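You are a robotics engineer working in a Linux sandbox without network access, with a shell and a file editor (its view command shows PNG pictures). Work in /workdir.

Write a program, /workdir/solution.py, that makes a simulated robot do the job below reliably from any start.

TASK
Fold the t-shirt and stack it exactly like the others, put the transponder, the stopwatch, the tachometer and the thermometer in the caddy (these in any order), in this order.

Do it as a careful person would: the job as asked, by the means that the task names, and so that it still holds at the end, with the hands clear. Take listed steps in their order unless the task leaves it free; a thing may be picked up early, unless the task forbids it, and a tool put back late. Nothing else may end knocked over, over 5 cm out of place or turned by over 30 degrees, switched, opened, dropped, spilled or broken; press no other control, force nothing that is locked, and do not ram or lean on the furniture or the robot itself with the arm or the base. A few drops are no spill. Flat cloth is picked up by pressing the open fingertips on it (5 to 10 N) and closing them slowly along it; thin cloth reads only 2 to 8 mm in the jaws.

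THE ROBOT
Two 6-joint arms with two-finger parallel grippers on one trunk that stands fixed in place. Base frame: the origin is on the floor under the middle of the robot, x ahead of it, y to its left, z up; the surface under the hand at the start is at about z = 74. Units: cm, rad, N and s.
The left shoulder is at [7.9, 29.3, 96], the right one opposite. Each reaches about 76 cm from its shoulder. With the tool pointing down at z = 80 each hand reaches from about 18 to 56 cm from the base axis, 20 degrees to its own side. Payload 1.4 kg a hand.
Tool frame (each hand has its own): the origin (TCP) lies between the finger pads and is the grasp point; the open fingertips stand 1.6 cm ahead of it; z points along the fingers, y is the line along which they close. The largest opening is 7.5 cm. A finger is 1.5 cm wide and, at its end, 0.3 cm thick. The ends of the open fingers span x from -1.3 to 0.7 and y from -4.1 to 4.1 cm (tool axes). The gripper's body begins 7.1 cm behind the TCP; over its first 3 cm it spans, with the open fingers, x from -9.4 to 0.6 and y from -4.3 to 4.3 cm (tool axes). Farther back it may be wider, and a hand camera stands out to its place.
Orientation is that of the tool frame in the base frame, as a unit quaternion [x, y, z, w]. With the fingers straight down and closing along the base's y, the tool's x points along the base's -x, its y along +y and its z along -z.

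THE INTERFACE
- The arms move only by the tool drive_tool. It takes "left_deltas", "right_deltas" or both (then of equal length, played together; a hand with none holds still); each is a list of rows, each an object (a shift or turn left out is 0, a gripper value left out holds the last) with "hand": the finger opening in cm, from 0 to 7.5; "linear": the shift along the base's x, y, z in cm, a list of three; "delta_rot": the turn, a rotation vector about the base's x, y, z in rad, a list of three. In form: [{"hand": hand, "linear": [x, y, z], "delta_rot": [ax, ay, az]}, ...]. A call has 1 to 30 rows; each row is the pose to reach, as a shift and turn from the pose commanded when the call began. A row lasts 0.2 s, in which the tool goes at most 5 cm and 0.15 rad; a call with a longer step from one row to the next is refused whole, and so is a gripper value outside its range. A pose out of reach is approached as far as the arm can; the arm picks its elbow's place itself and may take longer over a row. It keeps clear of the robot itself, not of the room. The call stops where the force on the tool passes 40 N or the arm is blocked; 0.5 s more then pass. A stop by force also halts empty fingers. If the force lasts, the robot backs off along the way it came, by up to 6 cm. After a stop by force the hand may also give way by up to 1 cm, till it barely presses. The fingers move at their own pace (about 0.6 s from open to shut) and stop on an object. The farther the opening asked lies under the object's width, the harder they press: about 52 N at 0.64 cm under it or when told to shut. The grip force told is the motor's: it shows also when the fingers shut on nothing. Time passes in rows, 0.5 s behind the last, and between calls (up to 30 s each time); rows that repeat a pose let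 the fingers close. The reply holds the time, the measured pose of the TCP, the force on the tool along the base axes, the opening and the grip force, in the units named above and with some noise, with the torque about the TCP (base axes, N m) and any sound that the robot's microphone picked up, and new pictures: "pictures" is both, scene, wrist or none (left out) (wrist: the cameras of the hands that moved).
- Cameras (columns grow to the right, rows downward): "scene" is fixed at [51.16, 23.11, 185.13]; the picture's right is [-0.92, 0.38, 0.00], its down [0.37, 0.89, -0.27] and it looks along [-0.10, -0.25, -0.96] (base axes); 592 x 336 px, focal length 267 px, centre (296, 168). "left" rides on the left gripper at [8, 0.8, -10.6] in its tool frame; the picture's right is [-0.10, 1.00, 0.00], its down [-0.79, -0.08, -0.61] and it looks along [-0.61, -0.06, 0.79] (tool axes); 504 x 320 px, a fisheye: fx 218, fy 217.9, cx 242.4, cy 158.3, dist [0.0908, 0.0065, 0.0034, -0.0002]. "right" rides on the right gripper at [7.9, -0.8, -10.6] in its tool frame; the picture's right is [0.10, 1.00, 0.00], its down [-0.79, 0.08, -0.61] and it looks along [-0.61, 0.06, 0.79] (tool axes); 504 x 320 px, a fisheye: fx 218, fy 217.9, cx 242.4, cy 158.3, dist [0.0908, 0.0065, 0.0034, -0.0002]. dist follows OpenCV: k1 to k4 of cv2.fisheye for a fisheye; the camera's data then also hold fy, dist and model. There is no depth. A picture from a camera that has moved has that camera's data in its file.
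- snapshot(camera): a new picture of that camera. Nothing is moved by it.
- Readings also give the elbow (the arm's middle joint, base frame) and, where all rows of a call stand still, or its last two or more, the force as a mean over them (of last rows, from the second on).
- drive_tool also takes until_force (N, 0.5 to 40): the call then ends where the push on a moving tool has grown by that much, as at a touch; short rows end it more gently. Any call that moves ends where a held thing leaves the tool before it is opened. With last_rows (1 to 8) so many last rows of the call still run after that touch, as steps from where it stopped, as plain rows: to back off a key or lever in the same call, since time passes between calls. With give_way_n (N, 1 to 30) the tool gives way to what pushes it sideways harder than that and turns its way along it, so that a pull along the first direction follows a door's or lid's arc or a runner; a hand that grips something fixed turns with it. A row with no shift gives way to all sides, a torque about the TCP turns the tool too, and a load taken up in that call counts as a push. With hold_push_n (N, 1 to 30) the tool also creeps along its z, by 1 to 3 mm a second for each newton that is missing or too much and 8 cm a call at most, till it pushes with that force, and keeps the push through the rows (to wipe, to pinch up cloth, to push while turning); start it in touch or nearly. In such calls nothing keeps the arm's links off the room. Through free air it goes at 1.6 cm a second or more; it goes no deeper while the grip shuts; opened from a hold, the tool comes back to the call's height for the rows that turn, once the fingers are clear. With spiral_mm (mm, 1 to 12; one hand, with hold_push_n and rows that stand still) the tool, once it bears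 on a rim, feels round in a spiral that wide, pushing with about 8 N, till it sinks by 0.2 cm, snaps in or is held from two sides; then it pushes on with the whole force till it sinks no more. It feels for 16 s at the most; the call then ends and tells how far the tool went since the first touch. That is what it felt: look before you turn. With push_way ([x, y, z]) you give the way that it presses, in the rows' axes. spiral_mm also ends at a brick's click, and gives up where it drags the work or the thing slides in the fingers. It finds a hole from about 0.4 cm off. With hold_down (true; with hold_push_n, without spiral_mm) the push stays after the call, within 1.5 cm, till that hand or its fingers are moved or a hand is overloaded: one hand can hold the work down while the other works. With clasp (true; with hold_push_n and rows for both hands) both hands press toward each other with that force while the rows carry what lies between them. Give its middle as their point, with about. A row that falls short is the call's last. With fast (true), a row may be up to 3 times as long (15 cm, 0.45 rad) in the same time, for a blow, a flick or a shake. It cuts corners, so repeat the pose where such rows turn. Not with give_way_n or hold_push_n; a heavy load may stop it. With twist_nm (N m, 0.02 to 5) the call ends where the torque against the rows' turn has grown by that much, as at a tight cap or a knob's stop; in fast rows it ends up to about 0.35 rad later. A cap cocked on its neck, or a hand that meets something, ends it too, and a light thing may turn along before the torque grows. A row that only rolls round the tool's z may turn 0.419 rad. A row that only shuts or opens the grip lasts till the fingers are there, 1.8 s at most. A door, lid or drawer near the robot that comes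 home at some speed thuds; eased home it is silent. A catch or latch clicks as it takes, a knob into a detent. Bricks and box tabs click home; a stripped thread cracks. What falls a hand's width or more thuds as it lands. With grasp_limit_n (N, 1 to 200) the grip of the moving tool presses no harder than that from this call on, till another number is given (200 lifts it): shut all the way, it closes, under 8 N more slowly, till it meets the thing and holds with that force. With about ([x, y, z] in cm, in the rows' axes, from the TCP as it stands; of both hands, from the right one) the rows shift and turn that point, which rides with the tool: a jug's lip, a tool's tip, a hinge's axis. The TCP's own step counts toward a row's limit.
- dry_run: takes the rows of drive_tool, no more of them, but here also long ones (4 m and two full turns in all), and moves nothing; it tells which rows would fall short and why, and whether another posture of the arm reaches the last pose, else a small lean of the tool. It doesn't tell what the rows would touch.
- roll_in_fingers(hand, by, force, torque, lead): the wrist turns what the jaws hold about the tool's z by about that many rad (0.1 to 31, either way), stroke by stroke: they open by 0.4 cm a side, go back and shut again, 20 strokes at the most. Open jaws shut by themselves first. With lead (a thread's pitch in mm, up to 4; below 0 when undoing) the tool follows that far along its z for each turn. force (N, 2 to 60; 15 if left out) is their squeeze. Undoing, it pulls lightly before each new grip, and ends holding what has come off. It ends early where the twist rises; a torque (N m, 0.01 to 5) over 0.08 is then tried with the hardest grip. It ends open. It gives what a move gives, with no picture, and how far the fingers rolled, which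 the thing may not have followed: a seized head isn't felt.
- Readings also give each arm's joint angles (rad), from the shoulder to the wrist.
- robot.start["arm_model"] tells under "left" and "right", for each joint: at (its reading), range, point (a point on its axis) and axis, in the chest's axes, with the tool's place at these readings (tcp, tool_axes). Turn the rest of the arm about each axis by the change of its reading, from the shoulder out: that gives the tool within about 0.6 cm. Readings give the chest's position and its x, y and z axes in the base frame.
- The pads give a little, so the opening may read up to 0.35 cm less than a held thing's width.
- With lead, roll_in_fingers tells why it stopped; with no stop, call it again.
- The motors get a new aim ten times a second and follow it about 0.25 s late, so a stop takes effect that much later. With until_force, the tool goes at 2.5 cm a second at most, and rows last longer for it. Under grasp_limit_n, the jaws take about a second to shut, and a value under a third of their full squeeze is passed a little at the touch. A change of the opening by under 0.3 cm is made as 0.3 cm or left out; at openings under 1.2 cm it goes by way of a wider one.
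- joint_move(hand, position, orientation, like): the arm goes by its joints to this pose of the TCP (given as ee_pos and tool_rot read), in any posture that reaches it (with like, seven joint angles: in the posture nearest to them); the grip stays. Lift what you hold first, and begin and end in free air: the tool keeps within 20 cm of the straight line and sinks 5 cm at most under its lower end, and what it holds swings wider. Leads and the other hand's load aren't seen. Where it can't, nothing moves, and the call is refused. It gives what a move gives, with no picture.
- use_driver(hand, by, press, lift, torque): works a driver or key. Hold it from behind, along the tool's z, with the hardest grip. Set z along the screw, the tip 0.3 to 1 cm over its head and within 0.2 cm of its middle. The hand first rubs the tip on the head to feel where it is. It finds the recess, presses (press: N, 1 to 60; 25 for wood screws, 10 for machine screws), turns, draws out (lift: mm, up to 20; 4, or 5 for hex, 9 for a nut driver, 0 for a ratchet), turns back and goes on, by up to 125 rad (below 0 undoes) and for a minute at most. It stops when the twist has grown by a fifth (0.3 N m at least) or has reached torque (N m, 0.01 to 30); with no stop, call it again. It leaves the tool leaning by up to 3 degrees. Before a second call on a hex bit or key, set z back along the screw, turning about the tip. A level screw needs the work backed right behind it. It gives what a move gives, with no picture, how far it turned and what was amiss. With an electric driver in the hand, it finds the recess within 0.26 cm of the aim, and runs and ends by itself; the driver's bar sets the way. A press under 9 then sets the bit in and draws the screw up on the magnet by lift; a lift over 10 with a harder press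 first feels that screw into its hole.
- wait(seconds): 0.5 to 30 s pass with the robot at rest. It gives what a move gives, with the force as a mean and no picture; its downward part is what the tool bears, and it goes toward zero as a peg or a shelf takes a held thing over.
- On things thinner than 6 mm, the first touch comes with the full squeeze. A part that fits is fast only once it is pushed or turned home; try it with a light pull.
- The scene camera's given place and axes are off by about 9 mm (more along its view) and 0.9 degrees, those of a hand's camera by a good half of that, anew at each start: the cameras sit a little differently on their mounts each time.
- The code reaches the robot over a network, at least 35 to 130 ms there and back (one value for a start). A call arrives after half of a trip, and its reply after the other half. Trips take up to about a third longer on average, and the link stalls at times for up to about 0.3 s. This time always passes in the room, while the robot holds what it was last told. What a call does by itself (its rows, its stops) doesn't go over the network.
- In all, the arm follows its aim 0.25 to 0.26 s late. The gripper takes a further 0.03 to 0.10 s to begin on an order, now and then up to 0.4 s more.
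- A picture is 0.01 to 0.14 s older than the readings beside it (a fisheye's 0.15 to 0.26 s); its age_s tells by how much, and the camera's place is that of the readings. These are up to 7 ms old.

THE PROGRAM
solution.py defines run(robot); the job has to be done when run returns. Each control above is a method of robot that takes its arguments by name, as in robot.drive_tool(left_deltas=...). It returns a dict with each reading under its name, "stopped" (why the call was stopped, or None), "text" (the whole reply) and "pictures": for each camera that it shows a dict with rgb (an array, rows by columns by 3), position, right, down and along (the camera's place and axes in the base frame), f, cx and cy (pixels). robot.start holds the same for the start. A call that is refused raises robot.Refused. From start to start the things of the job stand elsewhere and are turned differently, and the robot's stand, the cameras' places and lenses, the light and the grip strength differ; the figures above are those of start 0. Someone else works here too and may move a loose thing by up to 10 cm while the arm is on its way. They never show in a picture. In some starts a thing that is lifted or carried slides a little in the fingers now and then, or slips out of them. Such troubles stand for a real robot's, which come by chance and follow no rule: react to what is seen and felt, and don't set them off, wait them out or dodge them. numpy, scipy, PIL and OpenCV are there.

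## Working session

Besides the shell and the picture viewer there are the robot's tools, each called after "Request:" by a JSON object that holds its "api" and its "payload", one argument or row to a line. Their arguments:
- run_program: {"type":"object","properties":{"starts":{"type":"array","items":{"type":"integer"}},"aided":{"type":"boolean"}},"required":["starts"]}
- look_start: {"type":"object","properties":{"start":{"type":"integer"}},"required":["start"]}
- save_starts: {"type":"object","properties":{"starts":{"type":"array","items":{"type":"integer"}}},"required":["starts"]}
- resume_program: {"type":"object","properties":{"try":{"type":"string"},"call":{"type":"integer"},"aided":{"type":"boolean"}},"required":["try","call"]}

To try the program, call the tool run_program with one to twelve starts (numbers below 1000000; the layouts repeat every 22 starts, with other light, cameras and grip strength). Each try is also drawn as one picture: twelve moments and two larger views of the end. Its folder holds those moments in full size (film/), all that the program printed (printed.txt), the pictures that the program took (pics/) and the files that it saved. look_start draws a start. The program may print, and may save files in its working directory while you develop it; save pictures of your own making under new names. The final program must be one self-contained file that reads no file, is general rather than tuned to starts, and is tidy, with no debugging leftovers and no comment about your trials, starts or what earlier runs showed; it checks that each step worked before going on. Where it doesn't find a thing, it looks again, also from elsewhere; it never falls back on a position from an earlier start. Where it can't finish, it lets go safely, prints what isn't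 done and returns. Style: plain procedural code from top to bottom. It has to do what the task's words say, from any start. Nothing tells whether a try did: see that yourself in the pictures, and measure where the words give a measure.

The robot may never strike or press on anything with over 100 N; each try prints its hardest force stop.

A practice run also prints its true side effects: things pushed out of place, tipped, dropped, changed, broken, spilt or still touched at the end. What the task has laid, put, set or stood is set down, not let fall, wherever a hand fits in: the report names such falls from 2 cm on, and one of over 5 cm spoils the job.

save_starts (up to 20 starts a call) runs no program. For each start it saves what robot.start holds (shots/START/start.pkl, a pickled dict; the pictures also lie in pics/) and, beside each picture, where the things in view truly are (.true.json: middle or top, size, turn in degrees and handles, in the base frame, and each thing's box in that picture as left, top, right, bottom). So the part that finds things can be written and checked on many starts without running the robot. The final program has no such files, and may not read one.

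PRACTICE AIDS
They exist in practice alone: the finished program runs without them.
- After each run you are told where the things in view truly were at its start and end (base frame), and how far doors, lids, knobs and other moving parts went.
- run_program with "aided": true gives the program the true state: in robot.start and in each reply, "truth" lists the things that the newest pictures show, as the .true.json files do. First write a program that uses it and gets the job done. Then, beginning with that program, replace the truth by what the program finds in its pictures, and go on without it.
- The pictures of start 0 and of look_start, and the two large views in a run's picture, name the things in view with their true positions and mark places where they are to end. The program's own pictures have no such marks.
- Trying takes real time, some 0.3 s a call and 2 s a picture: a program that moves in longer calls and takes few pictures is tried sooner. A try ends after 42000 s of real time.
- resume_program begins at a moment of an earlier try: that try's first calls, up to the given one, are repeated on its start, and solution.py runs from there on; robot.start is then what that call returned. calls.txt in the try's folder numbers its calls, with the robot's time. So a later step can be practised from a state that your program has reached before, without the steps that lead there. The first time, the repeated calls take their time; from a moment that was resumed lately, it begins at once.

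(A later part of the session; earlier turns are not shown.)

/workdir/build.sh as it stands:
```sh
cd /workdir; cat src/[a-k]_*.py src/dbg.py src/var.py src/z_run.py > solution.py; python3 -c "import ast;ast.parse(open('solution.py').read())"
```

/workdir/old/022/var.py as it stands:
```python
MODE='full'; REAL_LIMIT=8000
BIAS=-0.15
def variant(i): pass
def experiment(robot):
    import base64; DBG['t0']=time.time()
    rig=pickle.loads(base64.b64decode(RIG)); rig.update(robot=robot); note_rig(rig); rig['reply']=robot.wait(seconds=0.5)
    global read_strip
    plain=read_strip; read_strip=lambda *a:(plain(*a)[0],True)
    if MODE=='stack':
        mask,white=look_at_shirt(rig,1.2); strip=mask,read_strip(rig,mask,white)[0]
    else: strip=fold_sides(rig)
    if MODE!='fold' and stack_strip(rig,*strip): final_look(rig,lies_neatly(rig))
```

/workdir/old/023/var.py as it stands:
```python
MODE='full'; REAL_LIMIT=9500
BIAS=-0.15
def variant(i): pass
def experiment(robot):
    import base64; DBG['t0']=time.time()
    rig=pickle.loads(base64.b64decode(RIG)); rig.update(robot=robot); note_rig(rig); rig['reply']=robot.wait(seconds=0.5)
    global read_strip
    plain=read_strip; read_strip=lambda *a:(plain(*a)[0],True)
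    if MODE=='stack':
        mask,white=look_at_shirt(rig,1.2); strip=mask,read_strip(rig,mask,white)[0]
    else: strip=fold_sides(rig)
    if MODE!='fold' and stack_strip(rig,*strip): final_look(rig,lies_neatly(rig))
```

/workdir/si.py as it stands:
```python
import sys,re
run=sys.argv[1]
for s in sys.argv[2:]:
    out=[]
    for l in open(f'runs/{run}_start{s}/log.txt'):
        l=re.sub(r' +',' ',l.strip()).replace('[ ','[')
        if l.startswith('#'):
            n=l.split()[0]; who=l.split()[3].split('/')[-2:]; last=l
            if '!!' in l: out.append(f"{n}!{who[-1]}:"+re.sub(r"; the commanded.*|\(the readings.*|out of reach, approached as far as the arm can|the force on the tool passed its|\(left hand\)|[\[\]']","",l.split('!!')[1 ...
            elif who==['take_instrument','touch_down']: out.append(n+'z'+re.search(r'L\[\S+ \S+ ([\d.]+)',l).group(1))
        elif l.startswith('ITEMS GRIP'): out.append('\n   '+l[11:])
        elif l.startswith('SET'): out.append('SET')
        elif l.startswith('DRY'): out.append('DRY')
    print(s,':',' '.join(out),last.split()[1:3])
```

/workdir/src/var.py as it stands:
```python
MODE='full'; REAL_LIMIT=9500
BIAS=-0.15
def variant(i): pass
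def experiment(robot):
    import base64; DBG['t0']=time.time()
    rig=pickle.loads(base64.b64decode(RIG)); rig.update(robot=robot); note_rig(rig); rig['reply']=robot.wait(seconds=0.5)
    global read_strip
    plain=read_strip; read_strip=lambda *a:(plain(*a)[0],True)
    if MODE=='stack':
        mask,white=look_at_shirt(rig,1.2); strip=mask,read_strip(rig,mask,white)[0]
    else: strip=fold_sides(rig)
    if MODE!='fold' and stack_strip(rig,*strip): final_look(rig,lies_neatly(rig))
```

```bash
cd /workdir && export OMP_NUM_THREADS=1; sh build.sh; python summ.py 023 33 34 35 36 37 38 39 40 41 42 43 44; python si.py 023 34 37 42 43 | cut -c1-700
```

```text
33 : |#53 a5.3 A263 L45 L54 |#75 a1.6 A1115U SIDE |#82 a0.2 A1370U SIDE* |#89 a0.1 A1642 SIDE* |#96 a0.2 A1507U FOLD |#106 STRIP a0.2 A813 SIDE* |#113 a0.2 A1272 SIDE* |#120 a0.2 A1528U FOLD |#130 STRIP JUTS [3.  1.6 1.4] PRINT [ 2.9 -1.1] 79 END False L29 L53 |#178 a0.8 A575 L52 |#191 a5.3 A868 TOP* |#198 a1.2 A1135 SIDE |#205 a0.2 A1690U FOLD |#215 STRIP JUTS [0.2 1.5 0.9] PRINT [0.8 0.2] 68 END True  t=None real=5430
34 : |#69 a2.5 A279 L53 |#82 a4.1 A991 TOP* |#89 a1.7 A1247 GUESS |#97 a5.3 A847 L54 |#110 a4.0 A739 GUESS |#117 a3.4 A1445U TOP |#125 a1.6 A987U GUESS |#132 a4.0 A822 TOP* |#139 a1.7 A973U GUESS |#147 a5.6 A798 TOP* |#154 a5.2 A1112 GUESS |#161 a5.3 A953 L54 |#174 a1.6 A1168 SIDE |#182 a0.0 A1313U SIDE* |#189 a0.0 A1327 SIDE* |#196 a0.0 A1426U FOLD |#206 STRIP JUTS [1.2 1.3 1.6] PRINT [ 2.2 -1.5] 68 END True  t=None real=5193
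35 : |#53 a5.3 A272 L48 |#66 a4.8 A698 GUESS |#73 a5.7 A1106 TOP* |#80 a1.5 A1229U GUESS |#87 a6.2 A777 L45 L54 |#109 a1.5 A1183 SIDE* |#116 a6.2 A1071 GUESS |#126 a5.4 A981U TOP* |#133 a3.3 A1094 GUESS |#140 a5.4 A982U L54 |#153 a1.6 A1130 SIDE* |#161 a6.3 A1282U SIDE #162!lay_anew/pinch: "stopped in row 23 (left hand): the arm was blocked (arm near the rob |#169 a6.2 A1477U SIDE* |#176 a6.2 A1486U SIDE* |#183 a6.2 A1489U SIDE |#190 a6.2 A1497U FOLD |#200 STRIP JUTS [3.6 0.5 2.2] PRINT [ 3.5 -1.6] 59 END False L48 |#239 a5.0 A825 GUESS |#246 a6.0 A675 L54 |#259 a4.0 A1113 TOP* |#266 a1.6 A1343U SIDE |#273 a6.2 A1608U FOLD |#283 STRIP JUTS [1.5 1.6 0.8] PRINT [1.5 0. ] 70 END True  t=None real=6841
36 : |#62 a0.2 A273 L45 L52 |#84 a4.2 A927 TOP* |#91 a0.4 A685 GUESS |#98 a4.3 A801 TOP* |#105 a4.0 A665 GUESS |#112 a0.1 A763 L54 |#125 a5.2 A1025U TOP* |#132 a1.6 A1296 SIDE |#139 a0.1 A1481 SIDE* |#146 a0.2 A1502U FOLD |#156 STRIP JUTS [0.3 1.4 0.2] PRINT [ 1.7 -1.2] 73 END True  t=None real=4122
37 : |#51 a0.2 A262 L52 |#64 a4.1 A992 TOP* |#71 a1.7 A1110 SIDE |#78 a6.3 A1233 GUESS |#85 a6.1 A1420U FOLD |#95 STRIP #103!pinch_middle/pinch: stopped in row 5 (left hand): the held thing left the tool |#107 a1.4 A883U GUESS |#114 a0.2 A1194 L53 |#127 a1.3 A984 GUESS |#134 a6.0 A1311U SIDE |#141 a5.9 A1282U SIDE |#148 a6.2 A1316U SIDE* |#155 a6.3 A1543 SIDE* |#162 a0.0 A1436U FOLD |#172 STRIP JUTS [2.1 0.9 0.8] PRINT [ 2.5 -2.2] 75 END False L31 L53 |#221 a1.5 A1020 GUESS |#228 a4.6 A1296U SIDE |#235 a6.2 A1459U TOP |#243 a1.5 A987U GUESS |#250 a4.2 A952 TOP* |#257 a1.6 A1108U GUESS |#265 a3.2 A862 L54 |#278 a1.6 A1196 SIDE* |#286 a1.6 A1187 SIDE* |#294 a1.6 A1200 SIDE |#302 a0.1 A1305U SIDE* |#309 a0.1 A1363 SIDE* |#316 a6.2 A1402U FOLD |#326 STRIP JUTS [2.1 2.7 2. ] PRINT [ 2.4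 -0.8] 72 END False L48 |#366 a5.3 A743 GUESS |#373 a1.6 A604 L54 |#386 a0.6 A1048 GUESS |#393 a5.9 A1381U FOLD |#403 STRIP JUTS [2.7 2.4 0.9] PRINT [2.2 0.6] 65 END False L49 |#443 a1.5 A775 GUESS |#450 a3.4 A1533 TOP* |#457 a3.4 A1537 TOP |#465 a1.7 A1391 SIDE t=None real=9802
38 : |#65 a3.4 A269 L40 L50 |#87 a6.0 A866 GUESS |#94 a5.9 A1419 TOP |#101 a4.0 A1110 GUESS |#108 a5.2 A824 L54 |#121 a4.0 A846 GUESS |#128 a3.5 A1522U TOP |#138 a6.0 A857 GUESS |#145 a1.6 A962 L54 |#158 a1.6 A782 GUESS |#165 a0.0 A1019 L48 |#178 a0.1 A1091U GUESS |#185 a6.0 A1414 SIDE* |#192 a0.2 A1534U FOLD |#202 STRIP JUTS [3.3 0.3 1.9] END False L51 |#241 a5.3 A733 GUESS |#248 a3.4 A1539 TOP* |#256 a3.4 A1533 TOP* |#265 a1.6 A1034U GUESS |#272 a5.9 A717 L53 |#285 a2.7 A981 GUESS |#292 a3.5 A1631U TOP |#300 a3.3 A908U GUESS |#307 a1.6 A1000 L54 |#320 a5.3 A901 GUESS |#327 a4.1 A498 L48 |#340 a5.3 A660 GUESS |#347 a3.7 A1143 TOP* |#354 a4.3 A973 GUESS |#362 a3.3 A920 L54 |#375 a1.6 A999 GUESS |#382 a1.6 A1200 SIDE |#389 a0.2 A1408 SIDE* #390!lay_anew/pinch: stopped in row 21 (right hand): the arm was blocked (hand on somethin |#393 a0.2 A1414 SIDE* |#400 a0.3 A1386U FOLD |#410 STRIP a0.1 A951U SIDE |#417 a0.1 A1135U GUESS |#424 a6.3 A1141 SIDE* |#431 a6.1 A1220U SIDE t=1275.8 real=9129
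39 : |#54 a2.5 A265 L50 |#67 a4.3 A899 TOP* |#74 a2.5 A709 GUESS |#81 a4.3 A724 TOP* |#88 a3.3 A752 GUESS |#95 a4.4 A525 L54 |#108 a1.6 A806 GUESS |#115 a1.5 A1324 SIDE |#122 a3.9 A1349 TOP* |#129 a3.6 A1347 TOP |#139 a1.7 A1048 GUESS |#146 a4.1 A875U TOP* |#153 a1.6 A1224 GUESS |#160 a5.9 A751 L54 |#173 a1.6 A917 GUESS |#180 a3.4 A1571 TOP #181!lay_anew/pinch: left hand : row 29 (row 29: the arm is stretched; short by 0.2 cm and |#189 a1.5 A1222 GUESS |#196 a1.5 A1223 |#200 a1.5 A1238 GUESS |#207 a4.1 A1017U TOP* |#214 a1.6 A1269 GUESS |#221 a4.2 A770 L54 |#234 a3.8 A1124 TOP* |#241 a5.4 A1177 GUESS t=719.9 real=5860
40 : |#53 a6.0 A261 L44 L54 |#75 a4.1 A1008 TOP* |#82 a1.4 A1039U GUESS |#89 a3.4 A933 L41 L54 |#111 a5.4 A811 GUESS |#118 a5.9 A1411 SIDE* |#125 a6.2 A1566U FOLD |#135 STRIP JUTS [1.8 1.7 0.2] PRINT [-0.4 -0.1] 64 END True  t=None real=3563
41 : |#53 a5.3 A258 L44 L54 |#75 a1.6 A1127U SIDE |#82 a0.3 A1461U SIDE* |#89 a0.3 A1508 SIDE* #90!lay_anew/pinch: stopped in row 21 (right hand): the arm was blocked (hand on somethin |#93 a0.3 A1510 SIDE* |#100 a0.1 A1502U FOLD |#110 STRIP a0.1 A864U SIDE* |#117 a4.1 A1099 GUESS |#124 a5.5 A841U TOP |#132 a1.6 A1181U GUESS |#140 a5.9 A809 L54 |#153 a1.6 A1037 GUESS |#160 a4.6 A1407 SIDE |#168 a0.1 A1582 SIDE* |#175 a0.1 A1532U FOLD |#185 STRIP a0.1 A731 SIDE* |#192 a0.2 A1420 SIDE |#199 a0.1 A1420 SIDE |#206 a0.1 A1422 TOP |#213 a1.7 A1176 GUESS |#220 a1.6 A1156 L50 |#233 a4.2 A857 TOP* |#240 a2.8 A1417U TOP |#247 a2.8 A1413U TOP t=733.5 real=6122
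42 : |#56 a3.3 A267 L50 |#69 a5.3 A962 TOP* |#76 a1.6 A1122U GUESS |#83 a5.3 A926 TOP* |#90 a4.1 A1214 GUESS |#97 a4.2 A880 L53 |#110 a1.6 A1079 GUESS |#117 a4.7 A1450 TOP* |#124 a5.2 A1270 GUESS |#131 a5.4 A966 L53 |#144 a1.5 A1128 SIDE* |#151 a0.1 A1398 SIDE* |#158 a0.0 A1335U TOP |#166 a1.6 A984U GUESS |#173 a3.4 A756 L53 |#186 a5.4 A576 L49 |#199 a0.5 A927 GUESS |#206 a5.9 A1340U SIDE |#213 a0.1 A1498U FOLD |#223 STRIP a0.1 A786 SIDE* |#230 a2.8 A1160 GUESS |#237 a5.9 A1207U L54 |#250 a4.0 A1114U TOP* |#257 a1.6 A1192 GUESS t=756.8 real=6146
43 : |#58 a5.8 A274 L36 L54 |#80 a4.2 A696 GUESS |#87 a3.1 A1454U TOP |#95 a1.6 A1558U FOLD |#105 STRIP a0.1 A806 SIDE* |#112 a6.0 A1171 SIDE* |#119 a0.1 A1318U SIDE |#126 a0.2 A1368U FOLD |#136 STRIP JUTS [ 1.8  0.7 -0.6] PRINT [-1.4  3. ] 61 END False L29 L48 |#185 a2.5 A1129 GUESS |#192 a3.5 A1156U L53 |#205 a1.5 A1138 SIDE |#212 a0.2 A1298 SIDE* |#220 a0.2 A1598U TOP |#227 a1.7 A1168U GUESS |#235 a3.0 A1461U TOP |#243 a1.7 A1187U GUESS |#250 a4.0 A904 L53 |#263 a1.5 A1183 SIDE* |#272 a0.3 A1127 SIDE* |#279 a0.1 A1309U SIDE* |#288 a0.2 A1484 SIDE* |#295 a0.2 A1440U FOLD |#305 STRIP JUTS [ 1.7  1.2 -0.7] PRINT [-0.9  3.4] 67 END False L29 L54 |#354 a5.4 A686 GUESS |#361 a4.7 A1093U SIDE |#369 a0.2 A1332 SIDE* |#376 a0.1 A1612 SIDE* |#383 a0.3 A1632U FOLD |#393 STRIP JUTS [-0.1  1.2 -0.7] PRINT [-0.1 -1.1] 67 END True  t=None real=8857
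44 : |#56 a3.3 A268 L42 L44 L49 |#87 a6.0 A723 GUESS |#96 a6.1 A1613 SIDE* |#103 a6.1 A1372U FOLD |#113 STRIP JUTS [ 0.2  1.1 -0.3] PRINT [-0.  -1.6] 68 END True  t=None real=2907
34 : 
   True [0.1, -0.06, -0.99] 3.14 0 the[53. 24.1]e[-0.4 0.2]a0t0 #32z75.7 SET 
   True [0.46, 0.49, -0.74] -0.29 0.17 tac[67.1 32.7]e[0.2 -0. ]a-5t0 #48z75.9 SET 
   True [0.0, 0.0, -1.0] -3.14 0 tra[45.7 30.1]e[-0.2 0.1]a-1t0 #60z75.6 SET 
   True [0.0, 0.0, -1.0] 0.0 0 tra[47.1 44.9]e[-0.1 0.1]a-1t0 #238z75.8 SET 
   True [0.12, 0.01, -0.99] 0.0 0 the[54.3 34. ]e[-0.4 -0. ]a-1t0 #251z75.6 SET 
   True [0.0, 0.0, -1.0] 0.0 0 sto[44.7 38.1]e[0. 0.2]a0t0 #263z75.7 SET 
   True [0.23, 0.08, -0.97] 0.0 0 tac[56.6 43.7]e[0. 0.1]a-0t0 #276z75.7 #278!take_instrument: stopped in row 4 : the held thing left the tool 
   True [0.43, 0.17, -0.89] 0.0 0 tac[55.5 43.5]e[-1.1 -0.4]a-1t0 #286z75.5 SET 
   True [0.46, 0.03, -0.89] -0.18 0 tac[57.2 43.6]e[-0.1 -0.1]a-1t0 #299z75.5 #302!set_down: stopped in row 4 : the held thing left the tool SET 
   True [0.52, -0.22, -0.83] -3.14 0 tac[56.1 42.7]e[-0.1 0. ]a0t0 #310z75.4 SET 
   True [0.44, 0.13, -0.89] 0.0 0 tac[56.1 43.5]e[-0. 0.]a-0t0 #323z75.5 SET 
   True [0.45, 0.11, -0.89] 0.0 0 tac[55.9 43.4]e[-0. -0.]a-3t0 #338z75.5 SET 
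   True [0.44, 0.14, -0.89] 0.0 0 tac[56.2 43.5]e[-0. 0.]a0t0 #351z75.5 SET ['t=850.8', 'real=5389']
37 : 
   True [0.0, 0.0, -1.0] 0.0 0 the[49.5 28.4]e[-0.2 -0.4]a-1t0 #29z75.7 SET 
   True [0.0, 0.0, -1.0] 0.0 0 tra[42.2 28.8]e[0. -0.2]a-1t0 #42z75.8 SET #103!pinch: stopped in row 5 : the held thing left the tool 
   True [0.0, 0.0, -1.0] 0.0 0 the[51.2 31.4]e[-0.3 -0.3]a-1t0 #495z76. SET 
   True [-0.08, 0.34, -0.94] 0.0 0 sto[47.5 45.2]e[0.1 0.4]a1t0 #522z75.7 SET 
   True [0.35, 0.01, -0.94] 0.0 0 tac[58.2 39.2]e[0.3 -0.1]a-1t0 #550z75.5 SET ['t=1433.8', 'real=10029']
42 : 
   True [0.09, 0.08, -0.99] 0.0 0 the[53. 24.9]e[-0. 0.]a-1t0 #35z75.8 SET 
   True [0.0, 0.0, -1.0] 0.0 0 tra[45.1 25.1]e[0.2 0.2]a-3t0 #47z75.8 SET 
   True [0.0, 0.0, -1.0] 3.14 0 tra[42.6 27.2]e[0.2 0.2]a-1t0 #270z76.1 SET 
   True [0.24, -0.01, -0.97] -3.14 0 the[54.4 27. ]e[-0.1 0.3]a-1t0 #283z75.5 #286!set_down: stopped in row 5 : the held thing left the tool SET 
   True [0.71, 0.24, -0.67] -1.57 0 sto[69.2 37.5]e[0.9 0.1]a-7t0 #294z74.7 SET 
   True [0.0, 0.0, -1.0] 3.14 0 tac[44.7 34.8]e[0.2 0.4]a-1t0 #307z76.3 SET 
   True [0.12, -0.02, -0.99] 3.14 0 the[53.3 24.8]e[0.2 0.2]a-87t90 #320z75.9 SET 
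   True [0.03, -0.12, -0.99] 3.14 0 sto[54.6 36.5]e[0.3 0.2]a0t0 #333z76.1 SET ['t=914.6', 'real=6270']
43 : 
   True [0.72, 0.2, -0.67] 0.0 0 the[70.4 23.7]e[2.1 0.6]a-0t0 #37z74. SET 
   True [0.0, 0.0, -1.0] -3.14 0 tra[48.4 25.9]e[0.4 0.1]a-0t0 #49z75.6 SET 
   True [0.0, 0.0, -1.0] -3.14 0 tra[44.5 28.3]e[0.2 0.3]a-2t0 #425z76.1 SET 
   True [0.0, 0.0, -1.0] 0.0 0 the[44. 40.4]e[0.4 0.7]a-1t0 #438z76.1 SET 
   True [0.23, 0.51, -0.83] 0.36 0 sto[56.1 43.5]e[0. 1.]a3t0 #450z74.8 SET 
   True [0.0, 0.0, -1.0] -3.14 0 tac[50.3 34.2]e[0.2 0.3]a-0t0 #463z75.5 SET 
   True [0.0, 0.0, -1.0] -3.14 0 sto[42.8 29.4]e[0.4 0.2]a2t0 #483z76.1 SET 
   True [0.12, 0.02, -0.99] 0.0 0 tac[51.2 35.3]e[0.2 0.6]a-1t0 #496z75.7 
   True [0.0, 0.0, -1.0] 0.0 0 tac[41.8 32.5]e[0.2 0.5]a-0t0 #508z76.2 SET ['t=1349.8', 'real=9035']
```

```bash
cd /workdir && export OMP_NUM_THREADS=1; time python view6.py 023 10 3.1 39: 38:
```

```text
real	0m3.784s
user	0m2.612s
sys	0m0.564s
```

View /workdir/v/s.png

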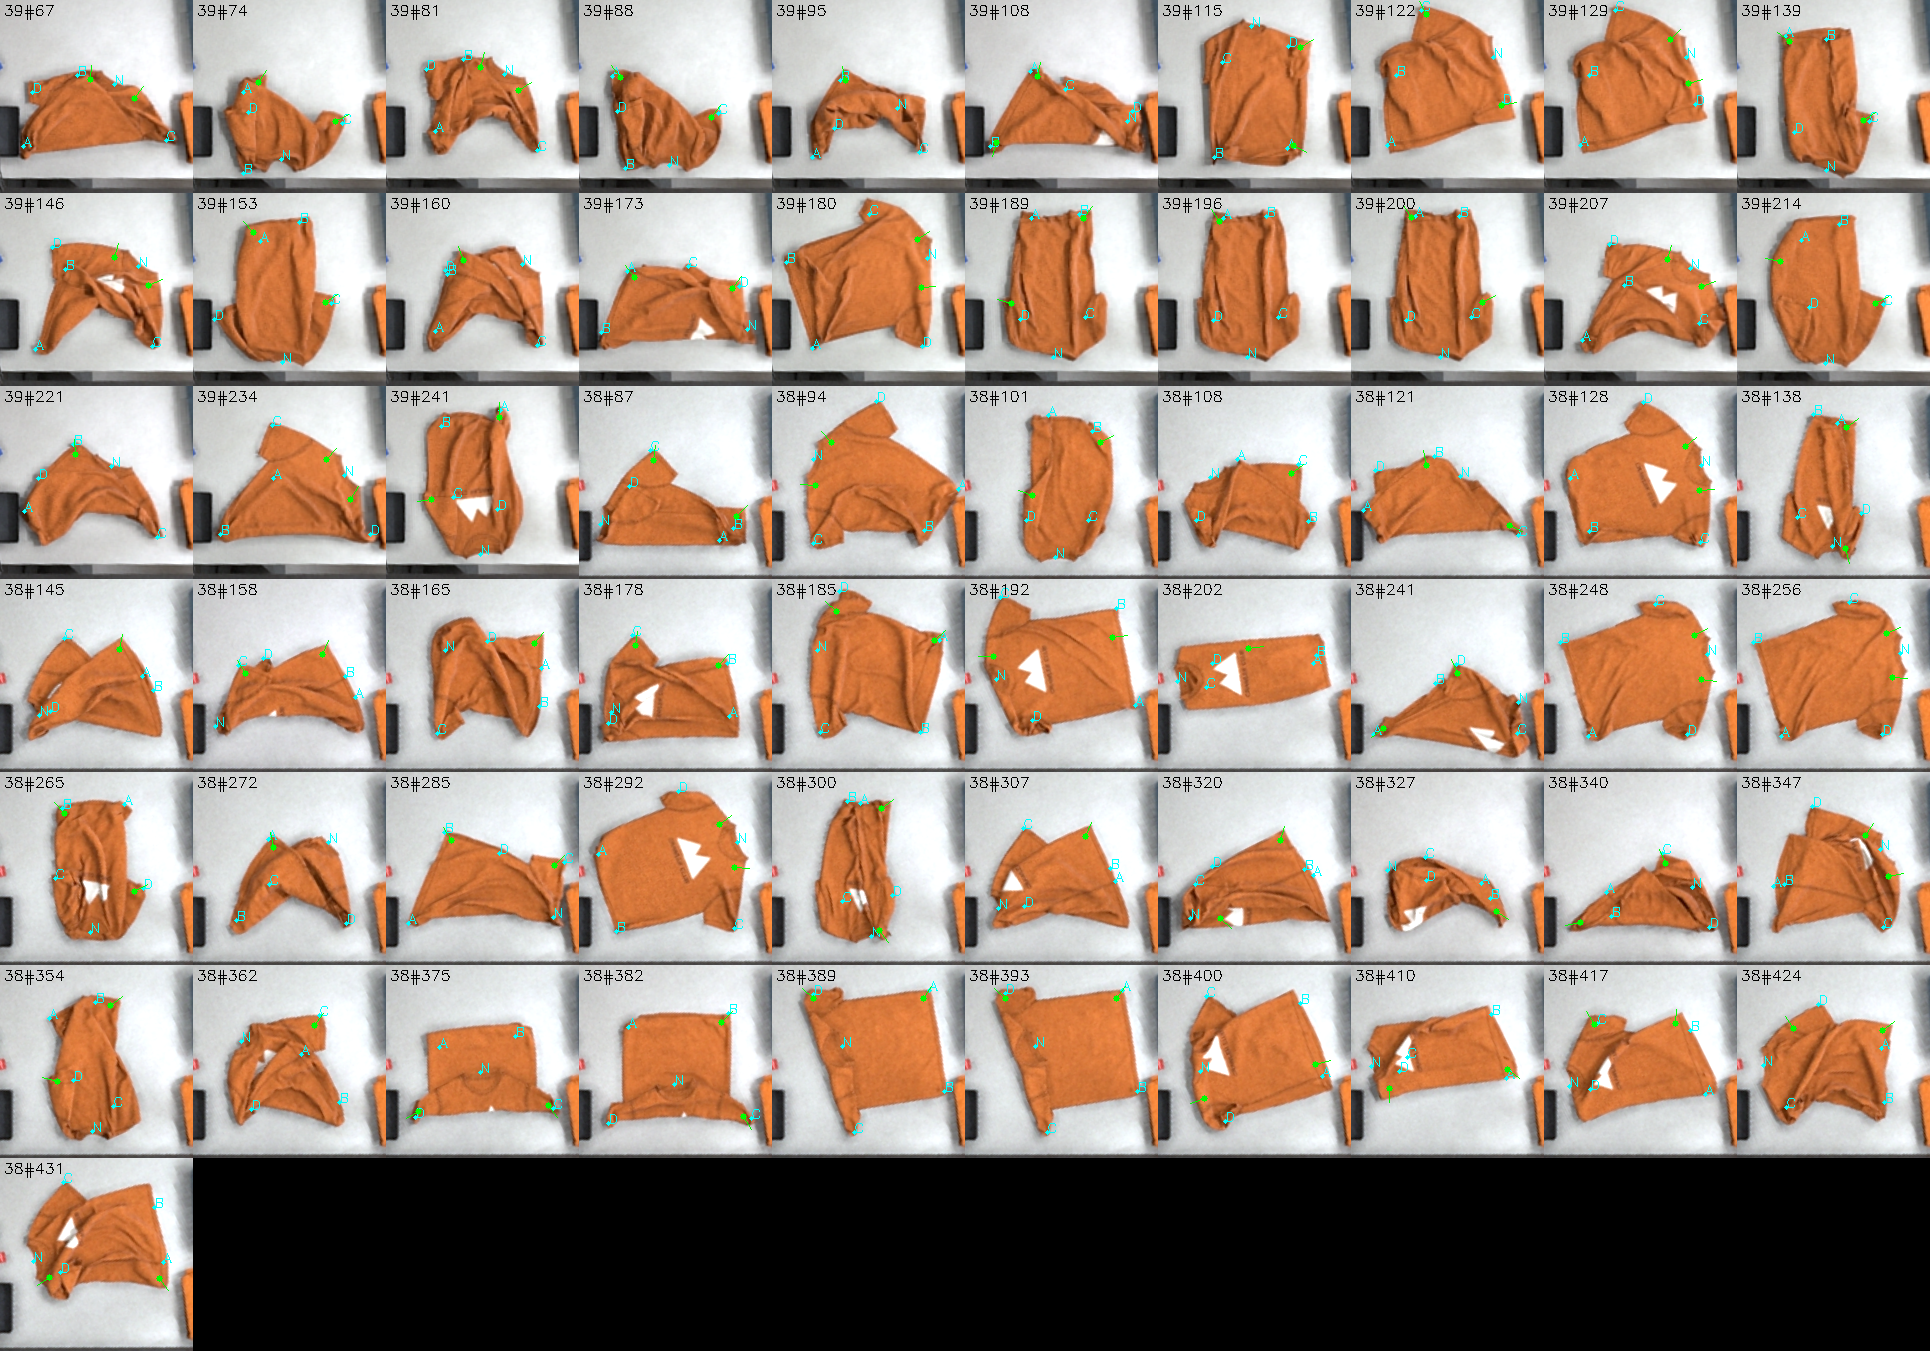

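```bash
cd /workdir && export OMP_NUM_THREADS=1; python view6.py 023 10 3.1 33: 34: 35: 36: ; cp v/s.png v/s1.png; python view6.py 023 10 3.1 37: 40: 41: 44: ; cp v/s.png v/s2.png; python view6.py 023 10 3.1 42: 43: ; cp v/s.png v/s3.png
```

```text
(no output)
```

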